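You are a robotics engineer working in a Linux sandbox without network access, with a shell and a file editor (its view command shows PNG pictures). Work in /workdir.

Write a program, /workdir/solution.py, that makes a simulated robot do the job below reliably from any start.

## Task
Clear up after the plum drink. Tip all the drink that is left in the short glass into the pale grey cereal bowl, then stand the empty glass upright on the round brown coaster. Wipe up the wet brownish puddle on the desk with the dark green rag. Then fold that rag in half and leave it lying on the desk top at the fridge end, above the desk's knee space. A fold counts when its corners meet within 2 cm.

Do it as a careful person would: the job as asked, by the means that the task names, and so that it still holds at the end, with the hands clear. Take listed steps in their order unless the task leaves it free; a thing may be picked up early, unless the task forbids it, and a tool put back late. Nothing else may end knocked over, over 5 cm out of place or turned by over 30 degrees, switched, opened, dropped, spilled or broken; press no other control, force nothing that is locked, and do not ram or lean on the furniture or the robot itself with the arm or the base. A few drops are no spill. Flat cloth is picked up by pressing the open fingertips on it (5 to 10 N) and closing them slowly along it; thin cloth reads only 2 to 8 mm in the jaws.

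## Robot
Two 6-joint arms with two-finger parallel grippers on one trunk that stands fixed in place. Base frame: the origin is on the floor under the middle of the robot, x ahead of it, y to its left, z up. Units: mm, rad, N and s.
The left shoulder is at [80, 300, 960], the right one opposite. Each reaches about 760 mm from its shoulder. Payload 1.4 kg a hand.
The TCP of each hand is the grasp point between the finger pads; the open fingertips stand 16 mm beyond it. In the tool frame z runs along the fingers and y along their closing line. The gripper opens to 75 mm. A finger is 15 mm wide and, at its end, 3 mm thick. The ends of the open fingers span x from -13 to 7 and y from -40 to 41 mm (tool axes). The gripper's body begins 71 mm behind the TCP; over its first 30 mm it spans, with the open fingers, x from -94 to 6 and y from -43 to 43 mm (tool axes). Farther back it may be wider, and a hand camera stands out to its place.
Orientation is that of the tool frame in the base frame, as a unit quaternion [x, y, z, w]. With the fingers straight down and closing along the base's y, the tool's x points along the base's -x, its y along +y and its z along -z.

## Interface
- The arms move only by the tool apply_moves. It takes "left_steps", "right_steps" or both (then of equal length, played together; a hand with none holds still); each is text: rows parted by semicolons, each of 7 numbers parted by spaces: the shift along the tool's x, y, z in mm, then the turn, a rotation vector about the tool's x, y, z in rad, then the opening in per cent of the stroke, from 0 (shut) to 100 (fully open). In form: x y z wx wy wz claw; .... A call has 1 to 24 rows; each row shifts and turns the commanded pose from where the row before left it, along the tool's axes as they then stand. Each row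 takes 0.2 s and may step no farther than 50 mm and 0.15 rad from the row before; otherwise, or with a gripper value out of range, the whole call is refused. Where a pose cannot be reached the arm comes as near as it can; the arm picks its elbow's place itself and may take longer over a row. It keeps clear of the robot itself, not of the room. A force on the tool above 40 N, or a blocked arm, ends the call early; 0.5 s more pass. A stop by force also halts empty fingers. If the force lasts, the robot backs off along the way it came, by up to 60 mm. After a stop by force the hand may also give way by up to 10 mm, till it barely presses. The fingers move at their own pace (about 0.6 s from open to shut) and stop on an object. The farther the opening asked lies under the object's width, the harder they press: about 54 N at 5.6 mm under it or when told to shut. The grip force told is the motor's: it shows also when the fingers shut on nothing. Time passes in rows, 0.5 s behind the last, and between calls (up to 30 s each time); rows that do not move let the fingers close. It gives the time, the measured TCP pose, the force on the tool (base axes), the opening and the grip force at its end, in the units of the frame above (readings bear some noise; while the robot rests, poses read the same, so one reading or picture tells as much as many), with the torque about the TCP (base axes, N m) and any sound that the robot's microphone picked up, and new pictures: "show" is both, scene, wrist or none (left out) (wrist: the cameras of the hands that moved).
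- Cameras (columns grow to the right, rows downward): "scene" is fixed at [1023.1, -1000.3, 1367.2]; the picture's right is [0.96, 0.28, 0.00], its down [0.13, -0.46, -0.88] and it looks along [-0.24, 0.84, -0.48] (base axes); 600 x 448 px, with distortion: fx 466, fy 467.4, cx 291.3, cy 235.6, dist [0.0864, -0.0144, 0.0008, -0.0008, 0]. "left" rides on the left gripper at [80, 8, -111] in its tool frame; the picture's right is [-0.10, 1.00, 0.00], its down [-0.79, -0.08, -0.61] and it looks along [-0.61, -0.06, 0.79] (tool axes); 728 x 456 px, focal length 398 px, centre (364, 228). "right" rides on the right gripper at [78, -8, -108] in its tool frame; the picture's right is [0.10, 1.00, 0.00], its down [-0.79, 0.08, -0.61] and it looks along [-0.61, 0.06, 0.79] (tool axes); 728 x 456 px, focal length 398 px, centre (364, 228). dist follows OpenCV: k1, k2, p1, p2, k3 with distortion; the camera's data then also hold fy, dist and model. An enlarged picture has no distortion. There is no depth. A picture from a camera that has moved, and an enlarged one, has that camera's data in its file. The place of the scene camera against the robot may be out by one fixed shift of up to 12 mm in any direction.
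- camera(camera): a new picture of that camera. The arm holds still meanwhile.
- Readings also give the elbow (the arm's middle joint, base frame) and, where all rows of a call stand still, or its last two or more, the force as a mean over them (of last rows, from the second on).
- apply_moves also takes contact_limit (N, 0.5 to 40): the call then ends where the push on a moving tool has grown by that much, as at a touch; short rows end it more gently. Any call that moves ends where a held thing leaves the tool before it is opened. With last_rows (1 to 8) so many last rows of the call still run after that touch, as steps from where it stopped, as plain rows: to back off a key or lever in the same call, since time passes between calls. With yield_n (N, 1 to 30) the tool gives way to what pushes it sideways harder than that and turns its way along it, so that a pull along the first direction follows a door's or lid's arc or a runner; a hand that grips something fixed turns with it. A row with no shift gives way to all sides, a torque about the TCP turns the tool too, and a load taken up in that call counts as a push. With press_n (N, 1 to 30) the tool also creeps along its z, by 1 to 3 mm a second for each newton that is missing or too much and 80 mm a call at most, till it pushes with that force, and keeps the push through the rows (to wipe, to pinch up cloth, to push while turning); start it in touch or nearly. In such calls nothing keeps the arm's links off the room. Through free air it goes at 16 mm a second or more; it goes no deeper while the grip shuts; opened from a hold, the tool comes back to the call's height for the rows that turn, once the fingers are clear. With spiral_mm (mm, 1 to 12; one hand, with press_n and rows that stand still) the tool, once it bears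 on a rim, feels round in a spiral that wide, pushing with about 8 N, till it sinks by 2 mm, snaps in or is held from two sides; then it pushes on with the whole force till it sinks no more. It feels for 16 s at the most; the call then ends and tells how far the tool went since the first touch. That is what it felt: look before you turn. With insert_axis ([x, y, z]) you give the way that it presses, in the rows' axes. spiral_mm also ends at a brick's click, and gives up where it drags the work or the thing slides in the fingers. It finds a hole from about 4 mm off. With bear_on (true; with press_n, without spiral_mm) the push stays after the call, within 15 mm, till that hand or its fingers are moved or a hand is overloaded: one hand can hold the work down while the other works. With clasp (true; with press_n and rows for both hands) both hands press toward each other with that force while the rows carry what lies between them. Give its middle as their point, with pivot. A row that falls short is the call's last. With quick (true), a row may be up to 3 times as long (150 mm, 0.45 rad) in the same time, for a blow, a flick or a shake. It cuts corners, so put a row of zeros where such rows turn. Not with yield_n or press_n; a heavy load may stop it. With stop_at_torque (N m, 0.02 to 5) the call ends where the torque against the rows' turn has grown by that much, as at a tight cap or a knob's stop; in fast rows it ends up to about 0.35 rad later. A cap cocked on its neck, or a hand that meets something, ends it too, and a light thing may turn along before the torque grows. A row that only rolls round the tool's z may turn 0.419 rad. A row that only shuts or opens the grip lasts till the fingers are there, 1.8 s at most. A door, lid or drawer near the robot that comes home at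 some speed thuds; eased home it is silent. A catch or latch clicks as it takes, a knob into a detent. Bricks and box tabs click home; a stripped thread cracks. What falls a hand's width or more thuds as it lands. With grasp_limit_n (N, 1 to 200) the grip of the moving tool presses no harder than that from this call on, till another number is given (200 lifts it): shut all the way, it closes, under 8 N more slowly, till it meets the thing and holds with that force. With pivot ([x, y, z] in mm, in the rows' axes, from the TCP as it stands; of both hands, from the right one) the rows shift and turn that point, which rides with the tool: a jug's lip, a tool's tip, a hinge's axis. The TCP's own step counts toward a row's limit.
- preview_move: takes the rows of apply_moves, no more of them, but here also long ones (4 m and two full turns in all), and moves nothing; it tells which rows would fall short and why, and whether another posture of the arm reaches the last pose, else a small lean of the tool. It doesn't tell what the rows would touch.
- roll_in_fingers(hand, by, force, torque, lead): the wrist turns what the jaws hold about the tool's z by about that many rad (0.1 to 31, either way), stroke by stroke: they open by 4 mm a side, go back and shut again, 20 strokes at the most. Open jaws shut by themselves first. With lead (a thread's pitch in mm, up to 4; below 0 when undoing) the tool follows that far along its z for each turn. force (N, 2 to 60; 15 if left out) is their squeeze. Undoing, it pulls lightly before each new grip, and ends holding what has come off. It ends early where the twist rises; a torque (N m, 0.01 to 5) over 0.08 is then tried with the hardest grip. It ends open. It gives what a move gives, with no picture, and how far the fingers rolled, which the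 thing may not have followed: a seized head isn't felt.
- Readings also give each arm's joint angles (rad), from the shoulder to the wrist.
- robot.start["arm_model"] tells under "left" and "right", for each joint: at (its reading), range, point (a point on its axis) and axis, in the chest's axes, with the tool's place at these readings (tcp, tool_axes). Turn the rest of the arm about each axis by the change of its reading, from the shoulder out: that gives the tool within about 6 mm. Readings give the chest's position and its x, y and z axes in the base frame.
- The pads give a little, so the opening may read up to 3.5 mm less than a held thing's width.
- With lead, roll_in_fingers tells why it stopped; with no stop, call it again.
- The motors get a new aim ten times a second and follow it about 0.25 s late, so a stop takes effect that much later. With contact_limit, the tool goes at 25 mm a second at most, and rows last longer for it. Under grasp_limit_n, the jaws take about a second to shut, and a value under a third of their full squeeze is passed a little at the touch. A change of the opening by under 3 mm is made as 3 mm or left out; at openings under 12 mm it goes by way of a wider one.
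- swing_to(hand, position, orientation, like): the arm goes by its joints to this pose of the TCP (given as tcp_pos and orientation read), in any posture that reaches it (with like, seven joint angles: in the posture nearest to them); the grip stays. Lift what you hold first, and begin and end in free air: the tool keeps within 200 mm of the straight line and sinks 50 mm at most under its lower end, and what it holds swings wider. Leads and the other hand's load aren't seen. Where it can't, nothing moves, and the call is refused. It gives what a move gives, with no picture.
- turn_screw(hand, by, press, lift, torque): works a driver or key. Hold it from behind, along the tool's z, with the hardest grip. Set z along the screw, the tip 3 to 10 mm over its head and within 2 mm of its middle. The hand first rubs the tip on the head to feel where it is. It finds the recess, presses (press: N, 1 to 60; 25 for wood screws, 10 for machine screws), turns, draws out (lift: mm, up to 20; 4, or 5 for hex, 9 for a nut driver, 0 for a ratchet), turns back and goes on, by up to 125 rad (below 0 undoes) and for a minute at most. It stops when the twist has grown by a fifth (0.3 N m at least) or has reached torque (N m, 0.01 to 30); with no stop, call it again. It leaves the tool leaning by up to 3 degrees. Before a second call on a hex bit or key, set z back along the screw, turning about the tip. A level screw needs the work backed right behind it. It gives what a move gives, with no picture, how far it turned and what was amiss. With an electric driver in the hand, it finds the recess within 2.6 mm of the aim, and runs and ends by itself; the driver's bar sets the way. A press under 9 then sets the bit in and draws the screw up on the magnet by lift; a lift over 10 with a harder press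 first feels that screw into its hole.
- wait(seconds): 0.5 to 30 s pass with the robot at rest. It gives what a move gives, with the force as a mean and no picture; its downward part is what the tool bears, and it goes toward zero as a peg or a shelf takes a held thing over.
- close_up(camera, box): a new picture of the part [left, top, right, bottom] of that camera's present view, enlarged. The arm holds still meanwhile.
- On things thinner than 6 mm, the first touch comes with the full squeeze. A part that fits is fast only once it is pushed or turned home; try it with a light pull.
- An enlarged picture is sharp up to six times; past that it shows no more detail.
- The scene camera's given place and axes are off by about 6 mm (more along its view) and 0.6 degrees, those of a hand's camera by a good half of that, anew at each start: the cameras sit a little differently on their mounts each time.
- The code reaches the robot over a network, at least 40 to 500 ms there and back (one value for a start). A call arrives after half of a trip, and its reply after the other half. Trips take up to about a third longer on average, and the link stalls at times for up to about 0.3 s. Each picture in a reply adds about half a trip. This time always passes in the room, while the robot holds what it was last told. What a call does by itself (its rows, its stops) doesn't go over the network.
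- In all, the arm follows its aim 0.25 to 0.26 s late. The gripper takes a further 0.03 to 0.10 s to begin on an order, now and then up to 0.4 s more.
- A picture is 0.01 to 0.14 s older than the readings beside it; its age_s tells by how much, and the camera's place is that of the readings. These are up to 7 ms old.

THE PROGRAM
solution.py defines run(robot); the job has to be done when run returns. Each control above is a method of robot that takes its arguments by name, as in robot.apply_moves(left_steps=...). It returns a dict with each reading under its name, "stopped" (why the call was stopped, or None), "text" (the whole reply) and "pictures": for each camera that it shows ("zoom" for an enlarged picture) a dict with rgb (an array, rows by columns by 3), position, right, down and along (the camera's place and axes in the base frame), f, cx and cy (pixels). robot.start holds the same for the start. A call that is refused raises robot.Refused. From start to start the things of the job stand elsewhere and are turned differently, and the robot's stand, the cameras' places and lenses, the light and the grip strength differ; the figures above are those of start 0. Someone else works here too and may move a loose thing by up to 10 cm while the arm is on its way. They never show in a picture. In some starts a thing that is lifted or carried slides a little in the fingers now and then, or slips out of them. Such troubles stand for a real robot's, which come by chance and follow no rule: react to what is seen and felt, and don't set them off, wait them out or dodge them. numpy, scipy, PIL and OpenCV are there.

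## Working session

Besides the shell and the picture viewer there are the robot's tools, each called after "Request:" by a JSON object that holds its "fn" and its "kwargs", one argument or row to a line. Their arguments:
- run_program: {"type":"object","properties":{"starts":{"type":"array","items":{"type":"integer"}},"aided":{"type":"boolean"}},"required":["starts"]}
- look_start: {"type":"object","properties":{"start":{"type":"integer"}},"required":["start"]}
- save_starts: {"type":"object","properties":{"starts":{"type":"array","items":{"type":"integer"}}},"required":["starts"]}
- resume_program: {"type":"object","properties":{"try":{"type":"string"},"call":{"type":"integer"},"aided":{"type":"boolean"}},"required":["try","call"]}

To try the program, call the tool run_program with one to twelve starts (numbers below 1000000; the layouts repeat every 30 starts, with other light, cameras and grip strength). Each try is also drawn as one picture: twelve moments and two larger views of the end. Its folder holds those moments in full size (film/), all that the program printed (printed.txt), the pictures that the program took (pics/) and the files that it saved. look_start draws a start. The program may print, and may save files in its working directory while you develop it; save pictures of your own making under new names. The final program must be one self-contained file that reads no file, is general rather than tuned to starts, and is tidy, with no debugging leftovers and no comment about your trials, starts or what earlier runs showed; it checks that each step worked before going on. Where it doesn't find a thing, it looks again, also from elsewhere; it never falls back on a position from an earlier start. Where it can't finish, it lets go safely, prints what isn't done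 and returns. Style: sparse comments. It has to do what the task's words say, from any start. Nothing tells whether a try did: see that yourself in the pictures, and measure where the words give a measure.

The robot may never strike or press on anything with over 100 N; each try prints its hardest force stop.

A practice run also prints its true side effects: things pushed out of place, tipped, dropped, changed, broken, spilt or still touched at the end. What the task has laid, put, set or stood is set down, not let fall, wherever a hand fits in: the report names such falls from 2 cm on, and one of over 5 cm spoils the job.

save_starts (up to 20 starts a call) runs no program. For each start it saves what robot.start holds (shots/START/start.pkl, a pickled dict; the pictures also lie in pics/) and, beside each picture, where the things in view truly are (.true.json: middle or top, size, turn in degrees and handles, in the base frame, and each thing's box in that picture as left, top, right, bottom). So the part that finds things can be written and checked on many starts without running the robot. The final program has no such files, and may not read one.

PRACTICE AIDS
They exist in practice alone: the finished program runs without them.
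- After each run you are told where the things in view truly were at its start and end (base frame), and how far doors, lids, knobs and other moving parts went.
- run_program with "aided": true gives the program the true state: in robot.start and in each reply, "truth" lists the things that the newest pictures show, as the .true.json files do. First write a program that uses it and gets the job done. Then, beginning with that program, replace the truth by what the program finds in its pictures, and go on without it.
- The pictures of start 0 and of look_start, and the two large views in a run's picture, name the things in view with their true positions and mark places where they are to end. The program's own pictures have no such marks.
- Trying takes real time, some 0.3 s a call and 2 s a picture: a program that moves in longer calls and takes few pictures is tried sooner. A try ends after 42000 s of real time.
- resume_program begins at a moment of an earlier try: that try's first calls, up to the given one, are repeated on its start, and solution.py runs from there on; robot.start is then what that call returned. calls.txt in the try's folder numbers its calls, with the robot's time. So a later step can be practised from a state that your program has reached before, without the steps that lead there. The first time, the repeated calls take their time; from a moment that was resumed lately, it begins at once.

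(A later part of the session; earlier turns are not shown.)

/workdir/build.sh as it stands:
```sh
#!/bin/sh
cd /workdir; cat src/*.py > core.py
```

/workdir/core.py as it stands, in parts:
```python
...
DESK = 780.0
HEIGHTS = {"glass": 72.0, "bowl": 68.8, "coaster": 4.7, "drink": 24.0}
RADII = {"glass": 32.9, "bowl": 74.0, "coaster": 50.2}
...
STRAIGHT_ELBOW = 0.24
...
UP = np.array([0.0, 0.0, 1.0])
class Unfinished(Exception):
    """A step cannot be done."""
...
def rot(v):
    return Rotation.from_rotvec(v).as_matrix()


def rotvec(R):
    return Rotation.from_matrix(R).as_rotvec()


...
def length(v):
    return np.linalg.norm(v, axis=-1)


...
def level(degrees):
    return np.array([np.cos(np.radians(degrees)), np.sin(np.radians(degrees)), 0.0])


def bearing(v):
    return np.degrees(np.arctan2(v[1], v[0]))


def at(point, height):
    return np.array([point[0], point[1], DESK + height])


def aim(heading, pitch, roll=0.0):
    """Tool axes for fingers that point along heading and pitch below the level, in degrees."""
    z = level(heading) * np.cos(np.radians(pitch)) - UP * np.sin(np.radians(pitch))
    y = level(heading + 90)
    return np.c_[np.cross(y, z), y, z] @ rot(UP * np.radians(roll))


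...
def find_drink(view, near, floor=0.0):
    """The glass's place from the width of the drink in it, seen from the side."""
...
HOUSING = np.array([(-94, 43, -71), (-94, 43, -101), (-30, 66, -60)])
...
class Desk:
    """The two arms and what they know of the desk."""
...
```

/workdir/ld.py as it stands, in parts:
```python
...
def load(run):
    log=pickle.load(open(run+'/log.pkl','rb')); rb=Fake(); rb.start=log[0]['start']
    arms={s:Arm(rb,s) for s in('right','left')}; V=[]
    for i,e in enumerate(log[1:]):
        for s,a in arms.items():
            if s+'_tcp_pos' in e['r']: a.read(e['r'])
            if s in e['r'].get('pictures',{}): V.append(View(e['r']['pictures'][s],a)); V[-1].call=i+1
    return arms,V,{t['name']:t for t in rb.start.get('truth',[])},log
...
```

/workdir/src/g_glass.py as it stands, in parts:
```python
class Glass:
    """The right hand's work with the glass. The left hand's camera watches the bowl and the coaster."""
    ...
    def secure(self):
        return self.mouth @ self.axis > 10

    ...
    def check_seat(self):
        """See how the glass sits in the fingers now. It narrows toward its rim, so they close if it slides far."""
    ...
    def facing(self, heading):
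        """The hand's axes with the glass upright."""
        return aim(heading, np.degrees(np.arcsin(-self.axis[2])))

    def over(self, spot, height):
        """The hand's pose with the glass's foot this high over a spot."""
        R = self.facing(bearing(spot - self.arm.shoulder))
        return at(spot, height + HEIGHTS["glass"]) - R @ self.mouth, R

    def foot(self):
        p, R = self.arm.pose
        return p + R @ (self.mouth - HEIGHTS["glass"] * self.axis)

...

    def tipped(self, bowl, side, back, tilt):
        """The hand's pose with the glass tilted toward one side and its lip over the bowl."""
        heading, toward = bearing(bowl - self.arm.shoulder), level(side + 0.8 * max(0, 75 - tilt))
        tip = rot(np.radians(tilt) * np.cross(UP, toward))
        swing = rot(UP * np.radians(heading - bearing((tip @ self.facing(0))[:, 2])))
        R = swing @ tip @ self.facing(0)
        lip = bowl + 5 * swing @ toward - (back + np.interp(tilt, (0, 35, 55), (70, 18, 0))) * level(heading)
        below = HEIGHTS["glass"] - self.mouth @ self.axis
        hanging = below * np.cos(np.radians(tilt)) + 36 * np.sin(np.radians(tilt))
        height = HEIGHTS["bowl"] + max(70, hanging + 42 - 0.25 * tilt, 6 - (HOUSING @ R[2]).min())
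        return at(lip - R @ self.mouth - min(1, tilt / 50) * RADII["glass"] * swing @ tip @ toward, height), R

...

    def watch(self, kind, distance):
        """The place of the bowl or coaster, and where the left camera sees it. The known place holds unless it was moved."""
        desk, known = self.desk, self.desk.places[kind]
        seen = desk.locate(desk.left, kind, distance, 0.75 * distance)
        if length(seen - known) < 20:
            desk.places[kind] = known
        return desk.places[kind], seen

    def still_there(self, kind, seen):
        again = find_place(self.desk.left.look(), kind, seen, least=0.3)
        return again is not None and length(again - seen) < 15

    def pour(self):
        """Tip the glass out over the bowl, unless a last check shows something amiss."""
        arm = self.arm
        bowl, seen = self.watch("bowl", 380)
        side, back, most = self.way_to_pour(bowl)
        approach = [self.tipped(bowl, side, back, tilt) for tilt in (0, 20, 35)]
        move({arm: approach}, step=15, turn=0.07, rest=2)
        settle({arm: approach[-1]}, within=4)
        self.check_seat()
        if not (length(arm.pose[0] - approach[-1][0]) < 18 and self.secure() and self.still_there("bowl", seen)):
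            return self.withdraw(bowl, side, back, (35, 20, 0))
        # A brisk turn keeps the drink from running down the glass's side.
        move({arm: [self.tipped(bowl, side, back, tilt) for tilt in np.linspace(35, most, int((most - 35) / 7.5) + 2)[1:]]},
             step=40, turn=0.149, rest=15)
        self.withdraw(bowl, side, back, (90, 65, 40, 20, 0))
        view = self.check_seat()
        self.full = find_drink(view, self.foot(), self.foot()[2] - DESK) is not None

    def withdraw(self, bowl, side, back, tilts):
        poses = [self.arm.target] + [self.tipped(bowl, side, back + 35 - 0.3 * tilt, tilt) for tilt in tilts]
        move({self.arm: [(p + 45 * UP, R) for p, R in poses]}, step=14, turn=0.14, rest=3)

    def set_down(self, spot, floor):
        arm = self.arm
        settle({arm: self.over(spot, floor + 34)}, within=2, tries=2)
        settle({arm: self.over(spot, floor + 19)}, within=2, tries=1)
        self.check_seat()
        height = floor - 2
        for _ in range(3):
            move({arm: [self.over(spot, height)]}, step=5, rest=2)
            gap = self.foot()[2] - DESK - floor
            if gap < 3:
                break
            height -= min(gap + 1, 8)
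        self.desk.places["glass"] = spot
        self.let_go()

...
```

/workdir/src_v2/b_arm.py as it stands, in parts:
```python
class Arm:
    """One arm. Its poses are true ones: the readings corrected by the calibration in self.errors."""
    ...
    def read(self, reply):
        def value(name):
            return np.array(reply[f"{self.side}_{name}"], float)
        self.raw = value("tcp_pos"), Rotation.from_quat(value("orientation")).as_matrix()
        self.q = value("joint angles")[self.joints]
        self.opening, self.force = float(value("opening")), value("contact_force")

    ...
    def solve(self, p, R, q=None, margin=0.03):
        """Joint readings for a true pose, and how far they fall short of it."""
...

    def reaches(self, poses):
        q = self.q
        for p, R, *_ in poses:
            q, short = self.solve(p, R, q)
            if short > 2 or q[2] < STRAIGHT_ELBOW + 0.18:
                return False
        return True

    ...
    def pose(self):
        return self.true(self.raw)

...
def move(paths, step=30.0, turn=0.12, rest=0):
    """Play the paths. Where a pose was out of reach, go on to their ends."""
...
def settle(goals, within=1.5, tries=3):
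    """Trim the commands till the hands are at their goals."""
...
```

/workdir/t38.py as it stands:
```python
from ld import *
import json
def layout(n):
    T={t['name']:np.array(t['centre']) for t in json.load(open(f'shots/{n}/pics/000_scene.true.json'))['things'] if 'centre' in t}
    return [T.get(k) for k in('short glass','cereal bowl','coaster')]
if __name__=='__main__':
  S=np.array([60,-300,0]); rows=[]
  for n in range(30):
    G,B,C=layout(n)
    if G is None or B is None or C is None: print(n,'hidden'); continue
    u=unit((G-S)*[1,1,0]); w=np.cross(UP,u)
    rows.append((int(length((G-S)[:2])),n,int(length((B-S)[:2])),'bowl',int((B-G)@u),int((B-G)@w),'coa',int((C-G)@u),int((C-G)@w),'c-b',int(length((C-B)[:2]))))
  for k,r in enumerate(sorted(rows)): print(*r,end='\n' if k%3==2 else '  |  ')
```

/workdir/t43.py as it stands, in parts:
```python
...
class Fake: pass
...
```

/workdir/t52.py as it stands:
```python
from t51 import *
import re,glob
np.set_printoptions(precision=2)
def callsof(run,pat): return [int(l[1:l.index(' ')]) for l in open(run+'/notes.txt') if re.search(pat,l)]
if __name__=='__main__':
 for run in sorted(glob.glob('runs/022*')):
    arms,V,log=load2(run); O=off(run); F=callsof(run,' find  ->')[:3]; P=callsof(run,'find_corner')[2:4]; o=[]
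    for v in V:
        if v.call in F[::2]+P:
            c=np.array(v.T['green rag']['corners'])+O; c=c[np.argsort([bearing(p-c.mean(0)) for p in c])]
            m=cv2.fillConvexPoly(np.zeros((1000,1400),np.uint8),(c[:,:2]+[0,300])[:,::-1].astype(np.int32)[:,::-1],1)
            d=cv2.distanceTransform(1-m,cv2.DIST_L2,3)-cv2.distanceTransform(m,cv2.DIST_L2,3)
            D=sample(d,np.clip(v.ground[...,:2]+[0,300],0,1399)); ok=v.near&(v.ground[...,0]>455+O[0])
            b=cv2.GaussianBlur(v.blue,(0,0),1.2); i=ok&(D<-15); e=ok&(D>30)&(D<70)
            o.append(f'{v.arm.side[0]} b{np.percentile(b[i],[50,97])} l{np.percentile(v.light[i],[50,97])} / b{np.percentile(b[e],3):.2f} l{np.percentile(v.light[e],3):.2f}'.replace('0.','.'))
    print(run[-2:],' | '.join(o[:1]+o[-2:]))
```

View /workdir/v/a.png

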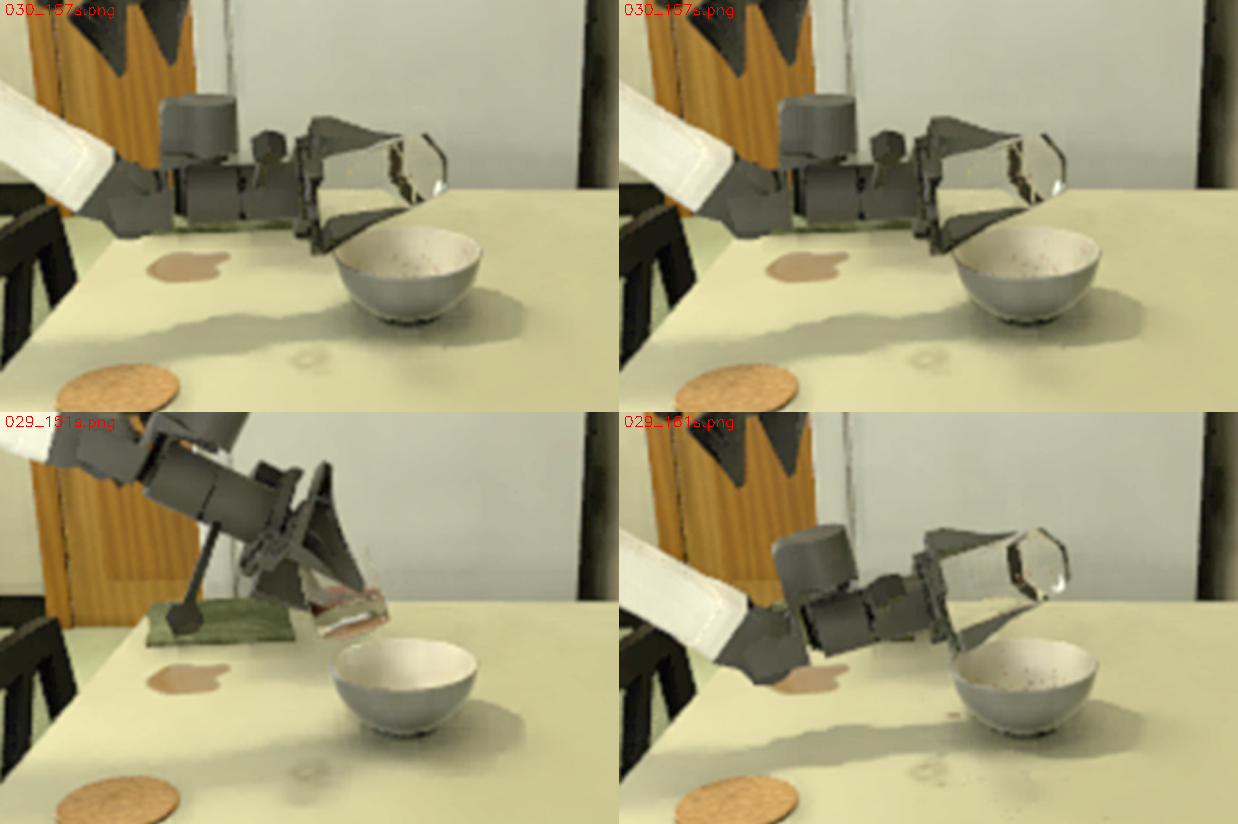

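```bash
cd /workdir; python3 - <<'E'
def rep(a,b):
    global s
    assert s.count(a)==1,a
    s=s.replace(a,b)
s=open('src/b_arm.py').read()
rep('def reaches(self, poses):','def reaches(self, poses, elbow=0.42):')
rep('q[2] < STRAIGHT_ELBOW + 0.18','q[2] < elbow')
open('src/b_arm.py','w').write(s)
s=open('src/g_glass.py').read()
a=s.index('    def tipped'); b=s.index('    def watch')
s=s[:a]+'''    def tipped(self, bowl, back, tilt, side):
        """The hand's pose with the glass tilted toward a side and its lip over the bowl, so far back from its middle."""
        heading = bearing(bowl - self.arm.shoulder)
        tip = rot(np.radians(tilt) * np.cross(UP, level(side)))
        swing = rot(UP * np.radians(heading - bearing((tip @ self.facing(0))[:, 2])))
        R = swing @ tip @ self.facing(0)
        lip = bowl + 5 * swing @ level(side) - (back + np.interp(tilt, (0, 35, 55), (70, 45, 0))) * level(heading)
        below = HEIGHTS["glass"] - self.mouth @ self.axis
        hanging = below * np.cos(np.radians(tilt)) + 36 * np.sin(np.radians(tilt))
        height = HEIGHTS["bowl"] + max(74, hanging + 42 - 0.25 * tilt, 16 - (HOUSING @ R[2]).min())
        return at(lip - R @ self.mouth - min(1, tilt / 50) * RADII["glass"] * swing @ tip @ level(side), height), R

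    def way_to_pour(self, bowl):
        """How far back to pour, and the tilts with their sides: as far ahead as is in reach, to clear the finger."""
        for back in (0, 10, 20, 30, 40):
            way = []
            for tilt in (55, 63, 71, 80, 90, 100, 105, 110, 114):
                side = next((side for side in range(65, 93, 3)
                             if self.arm.reaches([self.tipped(bowl, back, tilt, side)], elbow=0.6)), None)
                if side is None:
                    break
                way.append((tilt, side))
            if len(way) > 6:
                return back, way
        raise Unfinished("the bowl stands out of reach")

'''+s[b:]
a=s.index('    def pour'); b=s.index('    def set_down')
s=s[:a]+'''    def pour(self):
        """Tip the glass out over the bowl, unless a last check shows something amiss."""
        arm = self.arm
        bowl, seen = self.watch("bowl", 380)
        back, way = self.way_to_pour(bowl)
        side = way[0][1]
        approach = [self.tipped(bowl, back, tilt, side) for tilt in (0, 20, 35)]
        move({arm: approach}, step=15, turn=0.07, rest=2)
        settle({arm: approach[-1]}, within=4)
        self.check_seat()
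        if not (length(arm.pose[0] - approach[-1][0]) < 18 and self.secure() and self.still_there("bowl", seen)):
            return self.withdraw(bowl, back, (35, 20, 0), side)
        # A brisk, even turn keeps the drink from running down the glass's side.
        way = np.array([(35, side)] + way)
        axes = [self.tipped(bowl, back, *stop)[1] for stop in way]
        turned = np.cumsum([0] + [length(rotvec(a.T @ b)) for a, b in zip(axes, axes[1:])])
        rows = np.linspace(0, turned[-1], int(turned[-1] / 0.135) + 2)[1:]
        stops = zip(*(np.interp(rows, turned, angles) for angles in way.T))
        move({arm: [self.tipped(bowl, back, *stop) for stop in stops]}, step=40, turn=0.149, rest=15)
        self.withdraw(bowl, back, (90, 65, 40, 20, 0), max(side, 77))
        view = self.check_seat()
        self.full = find_drink(view, self.foot(), self.foot()[2] - DESK) is not None

    def withdraw(self, bowl, back, tilts, side):
        poses = [self.arm.target] + [self.tipped(bowl, back + 0.3 * min(tilt, 110 - tilt) + 10, tilt, side) for tilt in tilts]
        move({self.arm: [(p + 35 * UP, R) for p, R in poses]}, step=14, turn=0.14, rest=3)

'''+s[b:]
open('src/g_glass.py','w').write(s)
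E
./build.sh; cat > t67.py <<'E'
from t38 import *
import time
np.set_printoptions(precision=1)
rb=Fake(); rb.start=pickle.load(open('shots/1/start.pkl','rb')); d=Desk(rb); g=Glass(d)
R=aim(0,33); g.axis=R[2]; out=[]; rng=np.random.default_rng(int(sys.argv[1]) if sys.argv[1:] else 0)
for n in range(30):
    g.mouth=R.T@np.array([8,0,30.]); g.arm.errors[:]=0
    if sys.argv[1:]: g.arm.errors=rng.normal(size=15)*Arm.SPREAD*1.2; g.mouth=R.T@np.array([8,0,rng.uniform(12,36)])
    G,B,C=layout(n); B=at(B,0); g.arm.q=g.arm.solve(*g.over(at((690,-300),0),115))[0]; t=time.time()
    try: back,way=g.way_to_pour(B)
    except Unfinished: print(n,'NONE'); continue
    t=time.time()-t; side=way[0][1]; q=g.arm.q; e=[]
    P=[g.tipped(B,back,t,side) for t in(0,20,35,45)]+[g.tipped(B,back,*w) for w in way]
    W=[(p+35*UP,R_) for p,R_ in P[-1:]+[g.tipped(B,back+0.3*min(t,110-t)+10,t,max(side,77)) for t in(90,65,40,20,0)]]
    sh=0
    for p,R_ in P+W:
        q,short=g.arm.solve(p+(10,0,28),R_,q); e.append(q[2]); sh=max(sh,short)
    out.append((int(length((B-d.right.shoulder)[:2])),n,back,[w[1] for w in way],np.array(e[:6]),np.array(e[-6:]),round(sh),f'{t:.1f}s'))
for o in sorted(out,key=lambda o:o[0])[::1 if sys.argv[1:] else 2]: print(*o)
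E
python3 t67.py; python3 t67.py 1
```

```text
615 10 0 [65, 65, 65, 65, 65, 65, 65, 71, 80] [1.7 1.5 1.4 1.3 1.2 1.3] [1.8 1.8 1.6 1.5 1.5 1.6] 2 0.0s
656 11 0 [65, 65, 65, 65, 65, 65, 65, 71, 80] [1.4 1.2 1.1 0.9 0.8 1. ] [1.6 1.6 1.4 1.3 1.3 1.4] 2 0.0s
677 5 0 [65, 65, 65, 65, 65, 65, 65, 71, 80] [1.3 1.  0.9 0.6 0.4 0.7] [1.4 1.4 1.2 1.1 1.1 1.3] 2 0.0s
683 29 0 [65, 65, 65, 65, 65, 65, 65, 71, 80] [1.3 1.  0.8 0.5 0.3 0.6] [1.4 1.4 1.2 1.1 1.1 1.2] 55 0.0s
699 21 0 [71, 65, 65, 65, 65, 65, 65, 71, 80] [1.1 0.9 0.7 0.5 0.3 0.3] [1.3 1.3 1.  0.9 0.9 1.1] 24 0.0s
701 28 0 [74, 68, 65, 65, 65, 65, 65, 71, 80] [1.1 0.9 0.8 0.6 0.3 0.3] [1.2 1.3 1.  0.9 0.9 1.1] 33 0.1s
706 15 0 [74, 68, 65, 65, 65, 65, 65, 71, 80] [1.1 0.8 0.7 0.4 0.3 0.3] [1.2 1.2 0.9 0.8 0.9 1. ] 10 0.1s
711 12 0 [77, 71, 65, 65, 65, 65, 65, 74, 80] [1.  0.8 0.7 0.5 0.3 0.3] [1.2 1.2 0.9 0.8 0.8 1. ] 49 0.1s
724 13 0 [86, 77, 71, 65, 65, 65, 65, 74, 80] [0.9 0.7 0.8 0.6 0.3 0.3] [1.  1.1 0.9 0.8 0.8 0.8] 113 0.1s
726 20 0 [86, 80, 71, 65, 65, 65, 65, 74, 80] [0.9 0.7 0.7 0.5 0.3 0.3] [1.  1.1 0.9 0.8 0.7 0.8] 32 0.1s
727 1 0 [86, 80, 74, 65, 65, 65, 65, 74, 80] [0.9 0.7 0.7 0.5 0.3 0.3] [1.  1.1 0.9 0.8 0.7 0.8] 64 0.2s
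732 14 0 [89, 83, 77, 68, 65, 65, 65, 74, 80] [0.8 0.7 0.7 0.5 0.3 0.3] [1.  1.1 0.9 0.8 0.7 0.7] 67 0.2s
739 22 10 [89, 80, 74, 65, 65, 65, 65, 74, 80] [0.8 0.7 0.7 0.5 0.3 0.4] [1.  1.1 0.9 0.8 0.7 0.8] 130 0.2s
742 23 10 [89, 83, 77, 68, 65, 65, 65, 74, 80] [0.8 0.7 0.7 0.5 0.4 0.3] [1.  1.1 0.9 0.8 0.7 0.7] 134 0.3s
755 3 20 [92, 86, 77, 71, 65, 65, 65, 74, 80] [0.8 0.7 0.7 0.5 0.3 0.3] [0.9 1.  0.9 0.8 0.7 0.7] 94 0.4s
615 10 0 [65, 65, 65, 65, 65, 65, 68, 77, 83] [1.8 1.6 1.5 1.4 1.4 1.5] [1.9 1.9 1.7 1.7 1.7 1.7] 2 0.1s
640 25 0 [65, 65, 65, 65, 65, 65, 68, 77, 83] [1.6 1.4 1.3 1.2 1.2 1.3] [1.7 1.8 1.6 1.5 1.5 1.6] 0 0.0s
656 11 0 [65, 65, 65, 65, 65, 65, 68, 74, 80] [1.4 1.2 1.1 0.9 0.8 1. ] [1.6 1.6 1.4 1.3 1.3 1.4] 0 0.0s
663 9 0 [65, 65, 65, 65, 65, 65, 65, 65, 71] [1.4 1.1 1.  0.9 0.8 1. ] [1.6 1.6 1.3 1.2 1.2 1.3] 0 0.0s
677 5 0 [65, 65, 65, 65, 65, 65, 68, 77, 86] [1.2 0.9 0.8 0.5 0.3 0.7] [1.4 1.5 1.2 1.1 1.  1.2] 40 0.1s
681 7 0 [65, 65, 65, 65, 65, 65, 68, 77, 83] [1.2 0.9 0.7 0.4 0.3 0.6] [1.4 1.4 1.2 1.  1.  1.2] 41 0.1s
683 29 0 [65, 65, 65, 65, 65, 65, 65, 74, 80] [1.3 1.  0.8 0.6 0.3 0.6] [1.4 1.4 1.2 1.1 1.1 1.2] 41 0.0s
695 17 0 [74, 68, 65, 65, 65, 65, 65, 71, 80] [1.  0.7 0.6 0.3 0.3 0.3] [1.2 1.3 1.  0.8 0.8 0.9] 117 0.1s
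699 21 0 [80, 71, 65, 65, 65, 65, 68, 77, 83] [1.  0.8 0.8 0.5 0.3 0.3] [1.1 1.2 0.9 0.8 0.8 0.9] 62 0.0s
700 19 0 [71, 65, 65, 65, 65, 65, 71, 80, 86] [1.  0.7 0.6 0.3 0.3 0.3] [1.3 1.3 1.  0.8 0.8 1. ] 100 0.0s
701 28 0 [77, 71, 65, 65, 65, 65, 65, 68, 77] [1.  0.8 0.7 0.5 0.3 0.3] [1.2 1.2 0.9 0.8 0.8 1. ] 38 0.1s
704 4 0 [68, 65, 65, 65, 65, 65, 65, 74, 80] [1.1 0.8 0.7 0.4 0.3 0.3] [1.3 1.3 1.1 0.9 1.  1.1] 131 0.1s
706 15 0 [83, 77, 68, 65, 65, 65, 65, 68, 74] [0.9 0.7 0.7 0.5 0.3 0.3] [1.1 1.2 0.9 0.7 0.7 0.8] 94 0.1s
708 18 0 [74, 68, 65, 65, 65, 65, 71, 77, 86] [1.  0.7 0.6 0.3 0.3 0.3] [1.3 1.3 1.  0.7 0.7 0.9] 67 0.1s
711 12 0 [74, 68, 65, 65, 65, 65, 65, 74, 80] [1.1 0.9 0.8 0.6 0.3 0.3] [1.2 1.2 1.  0.9 1.  1.1] 85 0.1s
720 2 0 [80, 74, 68, 65, 65, 65, 65, 65, 68] [0.8 0.5 0.6 0.3 0.5 0.3] [1.2 1.2 0.9 0.6 0.5 0.7] 154 0.1s
724 13 0 [86, 80, 71, 65, 65, 65, 65, 68, 74] [0.7 0.5 0.6 0.3 0.3 0.3] [1.1 1.1 0.9 0.7 0.5 0.6] 81 0.1s
724 27 10 [89, 83, 74, 68, 65, 65, 65, 74, 80] [0.8 0.7 0.7 0.5 0.4 0.3] [1.  1.1 0.9 0.8 0.7 0.7] 158 0.3s
726 20 10 [86, 80, 71, 65, 65, 65, 65, 65, 71] [0.8 0.6 0.7 0.4 0.3 0.3] [1.  1.1 0.9 0.7 0.7 0.8] 116 0.1s
726 24 0 [80, 71, 65, 65, 65, 65, 65, 68, 74] [0.9 0.7 0.7 0.5 0.3 0.3] [1.2 1.2 0.9 0.7 0.7 0.9] 110 0.1s
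727 1 0 [80, 74, 65, 65, 65, 65, 65, 71, 77] [0.9 0.7 0.7 0.4 0.3 0.3] [1.2 1.2 0.9 0.7 0.6 0.8] 127 0.1s
730 0 0 [89, 83, 74, 68, 65, 65, 68, 77, 83] [0.7 0.6 0.7 0.4 0.6 0.3] [1.  1.1 0.9 0.8 0.6 0.7] 156 0.2s
732 14 0 [86, 80, 71, 65, 65, 65, 65, 68, 74] [0.8 0.7 0.7 0.5 0.3 0.3] [1.1 1.1 0.9 0.8 0.7 0.8] 66 0.1s
733 26 0 [89, 80, 74, 65, 65, 65, 65, 74, 80] [0.7 0.6 0.7 0.5 0.3 0.3] [1.  1.1 0.9 0.8 0.6 0.7] 92 0.1s
739 22 0 [89, 83, 74, 68, 65, 65, 65, 65, 71] [0.7 0.6 0.7 0.5 0.3 0.3] [1.  1.1 0.9 0.8 0.7 0.7] 94 0.1s
740 16 40 [86, 80, 74, 65, 65, 65, 68, 77, 83] [0.9 0.8 0.8 0.5 0.3 0.3] [1.  1.1 0.9 0.8 0.8 0.9] 40 0.4s
742 23 30 [86, 80, 71, 65, 65, 65, 74, 83, 92] [0.7 0.6 0.6 0.4 0.3 0.3] [0.9 1.1 0.9 0.7 0.6 0.7] 110 0.3s
745 6 10 [89, 80, 74, 65, 65, 65, 71, 77, 86] [0.8 0.7 0.7 0.6 0.3 0.3] [1.  1.1 0.9 0.8 0.7 0.7] 47 0.3s
755 3 20 [89, 80, 74, 68, 65, 65, 65, 68, 74] [0.9 0.8 0.8 0.6 0.3 0.3] [1.  1.1 0.9 0.9 0.8 0.8] 61 0.3s
763 8 40 [86, 80, 71, 65, 65, 65, 68, 74, 80] [0.8 0.6 0.7 0.4 0.3 0.3] [1.  1.1 0.9 0.7 0.7 0.7] 88 0.7s
```

```bash
cd /workdir; cat > t71.py <<'E'
from t55 import *
np.set_printoptions(precision=2)
def stretch(run):
    log=pickle.load(open(run+'/log.pkl','rb')); rb=Fake(); rb.start=log[0]['start']; a=Arm(rb,'right'); S=a.points[1]
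    w=a.tool.T@(a.points[3]-a.tcp)
    for i,e in enumerate(log[1:],1):
        if e['call']!='apply_moves': continue
        r=e['r']; q=a.q.copy(); q0=q[2]; a.read(r)
        if 'right_steps' not in e['kw']: continue
        p,R=a.sent; P=[]
        for row in np.array([x.split() for x in e['kw']['right_steps'].split(';')],float):
            p,R=p+R@row[:3],R@rot(row[3:6]); P.append((p,R))
        a.sent=a.raw if r['stopped'] or any('out of reach' in k for k in r) else (p,R)
        if a.q[5]<-1.7 and 60<a.opening<73:
            E=[]
            for pose in P[:9]: q,s=a.solve(*pose,q,margin=0); E.append(q[2] if s<1 else -s/100)
            print(run[5:8],run[-2:],i,f'{q0:.2f}',np.array(E),[k[:30] for k in r if 'out of reach' in k],f"{r['time']-t0:.1f}"); return
        t0=r['time']
for p in sys.argv[1:]:
    for run in sorted(glob.glob(f'runs/{p}*')):
        if run[-11:]!='024_start28': stretch(run)
E
python3 t71.py 024 026 028 029 030
```

```text
024 10 47 1.54 [1.55 1.56 1.59 1.64 1.68 1.7  1.71 1.7  1.69] [] 6.3
024 12 49 0.40 [0.4  0.38 0.47 0.62 0.81 0.94 1.04 1.12 1.16] [] 8.3
024 15 43 0.58 [0.6  0.64 0.66 0.74 0.89 1.01 1.1  1.17 1.21] [] 6.2
024 17 50 0.96 [0.94 0.94 0.98 1.06 1.12 1.17 1.19 1.2  1.2 ] [] 7.9
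024 18 51 0.32 [0.66 0.83 0.94 1.02 1.07 1.09 1.09 1.07 1.02] [] 5.4
024 19 46 1.00 [1.   1.02 1.07 1.16 1.24 1.3  1.34 1.37 1.38] [] 7.4
024 t2 59 0.47 [0.74 0.73 0.75 0.84 0.91 0.95 0.98 0.99 0.99] [] 6.1
024 23 48 0.65 [0.66 0.68 0.74 0.85 0.92 0.96 0.98 0.97 0.95] [] 6.2
024 27 98 0.56 [0.32 0.44 0.58 0.75 0.87 0.94 0.98 1.   1.  ] [] 7.3
024 t7 44 1.11 [1.07 1.03 1.04 1.04 1.09 1.18 1.27 1.34 1.39] [] 7.1
026 18 46 0.61 [0.56 0.59 0.68 0.83 0.94 1.01 1.07 1.1  1.11] [] 6.2
026 22 46 0.62 [0.76 0.77 0.8  0.9  0.98 1.03 1.06 1.07 1.07] [] 7.8
026 28 48 1.02 [1.12 1.13 1.15 1.21 1.27 1.31 1.33 1.34 1.34] [] 7.6
026 30 70 0.47 [0.49 0.52 0.62 0.78 0.9  0.98 1.04 1.07 1.09] [] 6.8
026 31 47 0.50 [0.5  0.53 0.63 0.77 0.87 0.94 0.97 0.99 0.98] [] 6.2
026 34 43 0.67 [0.59 0.5  0.54 0.65 0.8  0.92 1.   1.05 1.08] [] 6.5
026 35 47 1.16 [1.12 1.13 1.17 1.25 1.32 1.38 1.41 1.43 1.44] [] 6.5
026 39 48 1.32 [1.31 1.33 1.36 1.43 1.49 1.54 1.57 1.59 1.6 ] [] 7.0
026 54 45 0.60 [0.56 0.55 0.62 0.77 0.88 0.97 1.03 1.07 1.08] [] 6.6
026 56 54 0.41 [0.45 0.48 0.58 0.74 0.85 0.92 0.96 0.98 0.98] [] 6.4
026 59 71 1.13 [1.12 1.13 1.17 1.25 1.32 1.37 1.4  1.43 1.44] [] 6.3
026 68 59 0.56 [ 0.24  0.24 -0.04 -0.13 -0.22 -0.28 -0.3  -0.29 -0.26] [] 6.2
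028 00 43 1.85 [1.81 1.8  1.79 1.77 1.77 1.76 1.77 1.78 1.78] [] 6.1
028 03 44 1.10 [1.03 0.98 0.97 0.96 0.97 0.99 1.   1.01 1.04] [] 7.6
028 54 42 1.15 [1.1  1.06 1.05 1.04 1.05 1.06 1.07 1.08 1.11] [] 6.5
028 56 59 1.00 [0.98 0.99 0.93 0.92 0.9  0.92 0.93 0.94 0.94] [] 6.2
028 93 48 1.00 [0.93 0.87 0.86 0.85 0.87 0.88 0.89 0.91 0.93] [] 6.8
028 98 60 0.97 [0.91 0.86 0.85 0.83 0.85 0.87 0.88 0.89 0.92] [] 7.7
029 98 62 0.90 [0.78 0.62 0.48 0.61 0.72 0.78 0.81 0.82 0.8 ] [] 7.0
030 98 62 0.88 [0.65 0.57 0.55 0.52 0.52 0.53 0.53 0.57 0.65] [] 6.8
```

```bash
cd /workdir; python3 - <<'E'
def rep(a,b):
    global s
    assert s.count(a)==1,a
    s=s.replace(a,b)
s=open('src/g_glass.py').read()
rep('back + 0.3 * min(tilt, 110 - tilt) + 10','back + 15')
open('src/g_glass.py','w').write(s)
E
sed -i 's/back+0.3\*min(t,110-t)+10/back+15/' t67.py; ./build.sh; python3 t67.py | cut -c1-140 | tail -8; python3 -m pyflakes core.py 2>&1 | head; awk 'length>120' core.py | wc -l; awk 'length>120{print FILENAME":"FNR": "length}' src/*.py | tr '\n' ' '
```

```text
711 12 0 [77, 71, 65, 65, 65, 65, 65, 74, 80] [1.  0.8 0.7 0.5 0.3 0.3] [1.2 1.2 0.8 0.6 0.8 1. ] 49 0.1s
724 13 0 [86, 77, 71, 65, 65, 65, 65, 74, 80] [0.9 0.7 0.8 0.6 0.3 0.3] [1.  1.1 0.8 0.7 0.8 0.9] 113 0.1s
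726 20 0 [86, 80, 71, 65, 65, 65, 65, 74, 80] [0.9 0.7 0.7 0.5 0.3 0.3] [1.  1.1 0.8 0.7 0.7 0.9] 32 0.2s
727 1 0 [86, 80, 74, 65, 65, 65, 65, 74, 80] [0.9 0.7 0.7 0.5 0.3 0.3] [1.  1.1 0.8 0.7 0.7 0.9] 64 0.1s
732 14 0 [89, 83, 77, 68, 65, 65, 65, 74, 80] [0.8 0.7 0.7 0.5 0.3 0.3] [1.  1.  0.8 0.7 0.7 0.8] 67 0.2s
739 22 10 [89, 80, 74, 65, 65, 65, 65, 74, 80] [0.8 0.7 0.7 0.5 0.3 0.4] [1.  1.1 0.8 0.7 0.7 0.8] 130 0.3s
742 23 10 [89, 83, 77, 68, 65, 65, 65, 74, 80] [0.8 0.7 0.7 0.5 0.4 0.3] [1.  1.  0.7 0.7 0.7 0.8] 134 0.3s
755 3 20 [92, 86, 77, 71, 65, 65, 65, 74, 80] [0.8 0.7 0.7 0.5 0.3 0.3] [0.9 1.  0.8 0.7 0.7 0.8] 94 0.3s
python3.13: No module named pyflakes
35
src/b_arm.py:133: 145 src/c_view.py:25: 121 src/c_view.py:39: 121 src/c_view.py:118: 126 src/c_view.py:123: 132 src/c_view.py:146: 143 src/c_view.py:166: 155 src/c_view.py:167: 136 src/c_view.py:169: 143 src/c_view.py:196: 125 src/c_view.py:214: 125 src/d_calib.py:21: 128 src/d_calib.py:67: 151 src/e_rag.py:5: 125 src/e_rag.py:9: 150 src/e_rag.py:31: 140 src/e_rag.py:34: 135 src/e_rag.py:54: 128 src/e_rag.py:96: 122 src/e_rag.py:97: 125 src/e_rag.py:107: 122 src/e_rag.py:109: 137 src/f_job.py:5: 130 src/f_job.py:7: 132 src/f_job.py:15: 122 src/f_job.py:40: 128 src/g_glass.py:97: 121 src/g_glass.py:123: 125 src/h_cloth.py:17: 142 src/h_cloth.py:30: 139 src/h_cloth.py:69: 141 src/h_cloth.py:109: 132 src/h_cloth.py:160: 155 src/h_cloth.py:170: 149 src/h_cloth.py:230: 125 
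```

```bash
cd /workdir; sed -n '/ wet /,/seams/p' runs/028_start93/notes.txt | cut -c1-170; python3 - <<'E'
from ld import *
log=pickle.load(open('runs/028_start93/log.pkl','rb'))
for i in range(85,99):
    r=log[i]['r']; t=next((t for t in r.get('truth') or [] if t['name']=='green rag'),{}); print(i,log[i]['call'],r.get('left_tcp_pos'),t.get('centre'))
E
```

```text
[84 t163] wet  -> array(182, 3) 
[86 t167] find  -> Rag[[457, 272], [635, 286], [649, 115], [479, 101]] turn 4 w 178 d 172 own [[455, 271, 783], [457, 256, 790], [635, 275, 790], [635, 278, 783]] gaps 17
[88 t170] misfit leftview -> 5.8 
[96 t191] wet  -> [] 
[98 t194] find  -> Rag[[537, 215], [716, 220], [724, 48], [549, 42]] turn 1 w 179 d 173 own [[536, 214, 783], [537, 199, 790], [716, 207, 790], [716, 210, 783]] gaps 17 8
[100 t197] misfit leftview -> 9.9 
[107 t210] find  -> Rag[[459, 206], [637, 216], [650, 45], [477, 33]] turn 3 w 178 d 172 own [[457, 205, 783], [459, 189, 790], [637, 205, 790], [637, 207, 783]] gaps 18 
[109 t214] find_corner leftview -> [461.9 202.8 780. ] k 0 score 0.93 err [1.1 1.9]
[109 t214] find_corner leftview -> [646.6 205.7 780. ] k 1 score 0.84 err [5.8 2.8]
[109 t214] find_seam leftview -> 19.5 score 1.00
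[109 t214] find_seam leftview -> 1.5 score 0.99
[109 t214] seams  -> [19.5  1.5] own [[457, 205, 783], [459, 189, 790], [637, 205, 790], [637, 207, 783]] gaps 18 7 open 0.52 top 795.0
85 apply_moves [401.6, 223.1, 1010.9] [554.0, 192.0, 787.0]
86 camera None [554.0, 192.0, 787.0]
87 apply_moves [551.6, 193.5, 830.0] [554.0, 192.0, 787.0]
88 camera None [554.0, 192.0, 787.0]
89 apply_moves [549.2, 196.5, 819.3] [554.0, 192.0, 787.0]
90 apply_moves [553.3, 195.9, 802.1] [556.0, 192.0, 787.0]
91 apply_moves [620.1, -17.8, 804.9] [626.0, -15.0, 787.0]
92 apply_moves [636.3, 114.7, 803.2] [639.0, 108.0, 787.0]
93 apply_moves [629.8, 132.8, 803.1] [634.0, 126.0, 787.0]
94 apply_moves [613.8, 137.1, 842.8] [630.0, 129.0, 787.0]
95 apply_moves [443.5, 86.3, 955.2] [630.0, 129.0, 787.0]
96 camera None [630.0, 129.0, 787.0]
97 apply_moves [433.9, 186.5, 1020.1] [630.0, 129.0, 787.0]
98 camera None [630.0, 129.0, 787.0]
```

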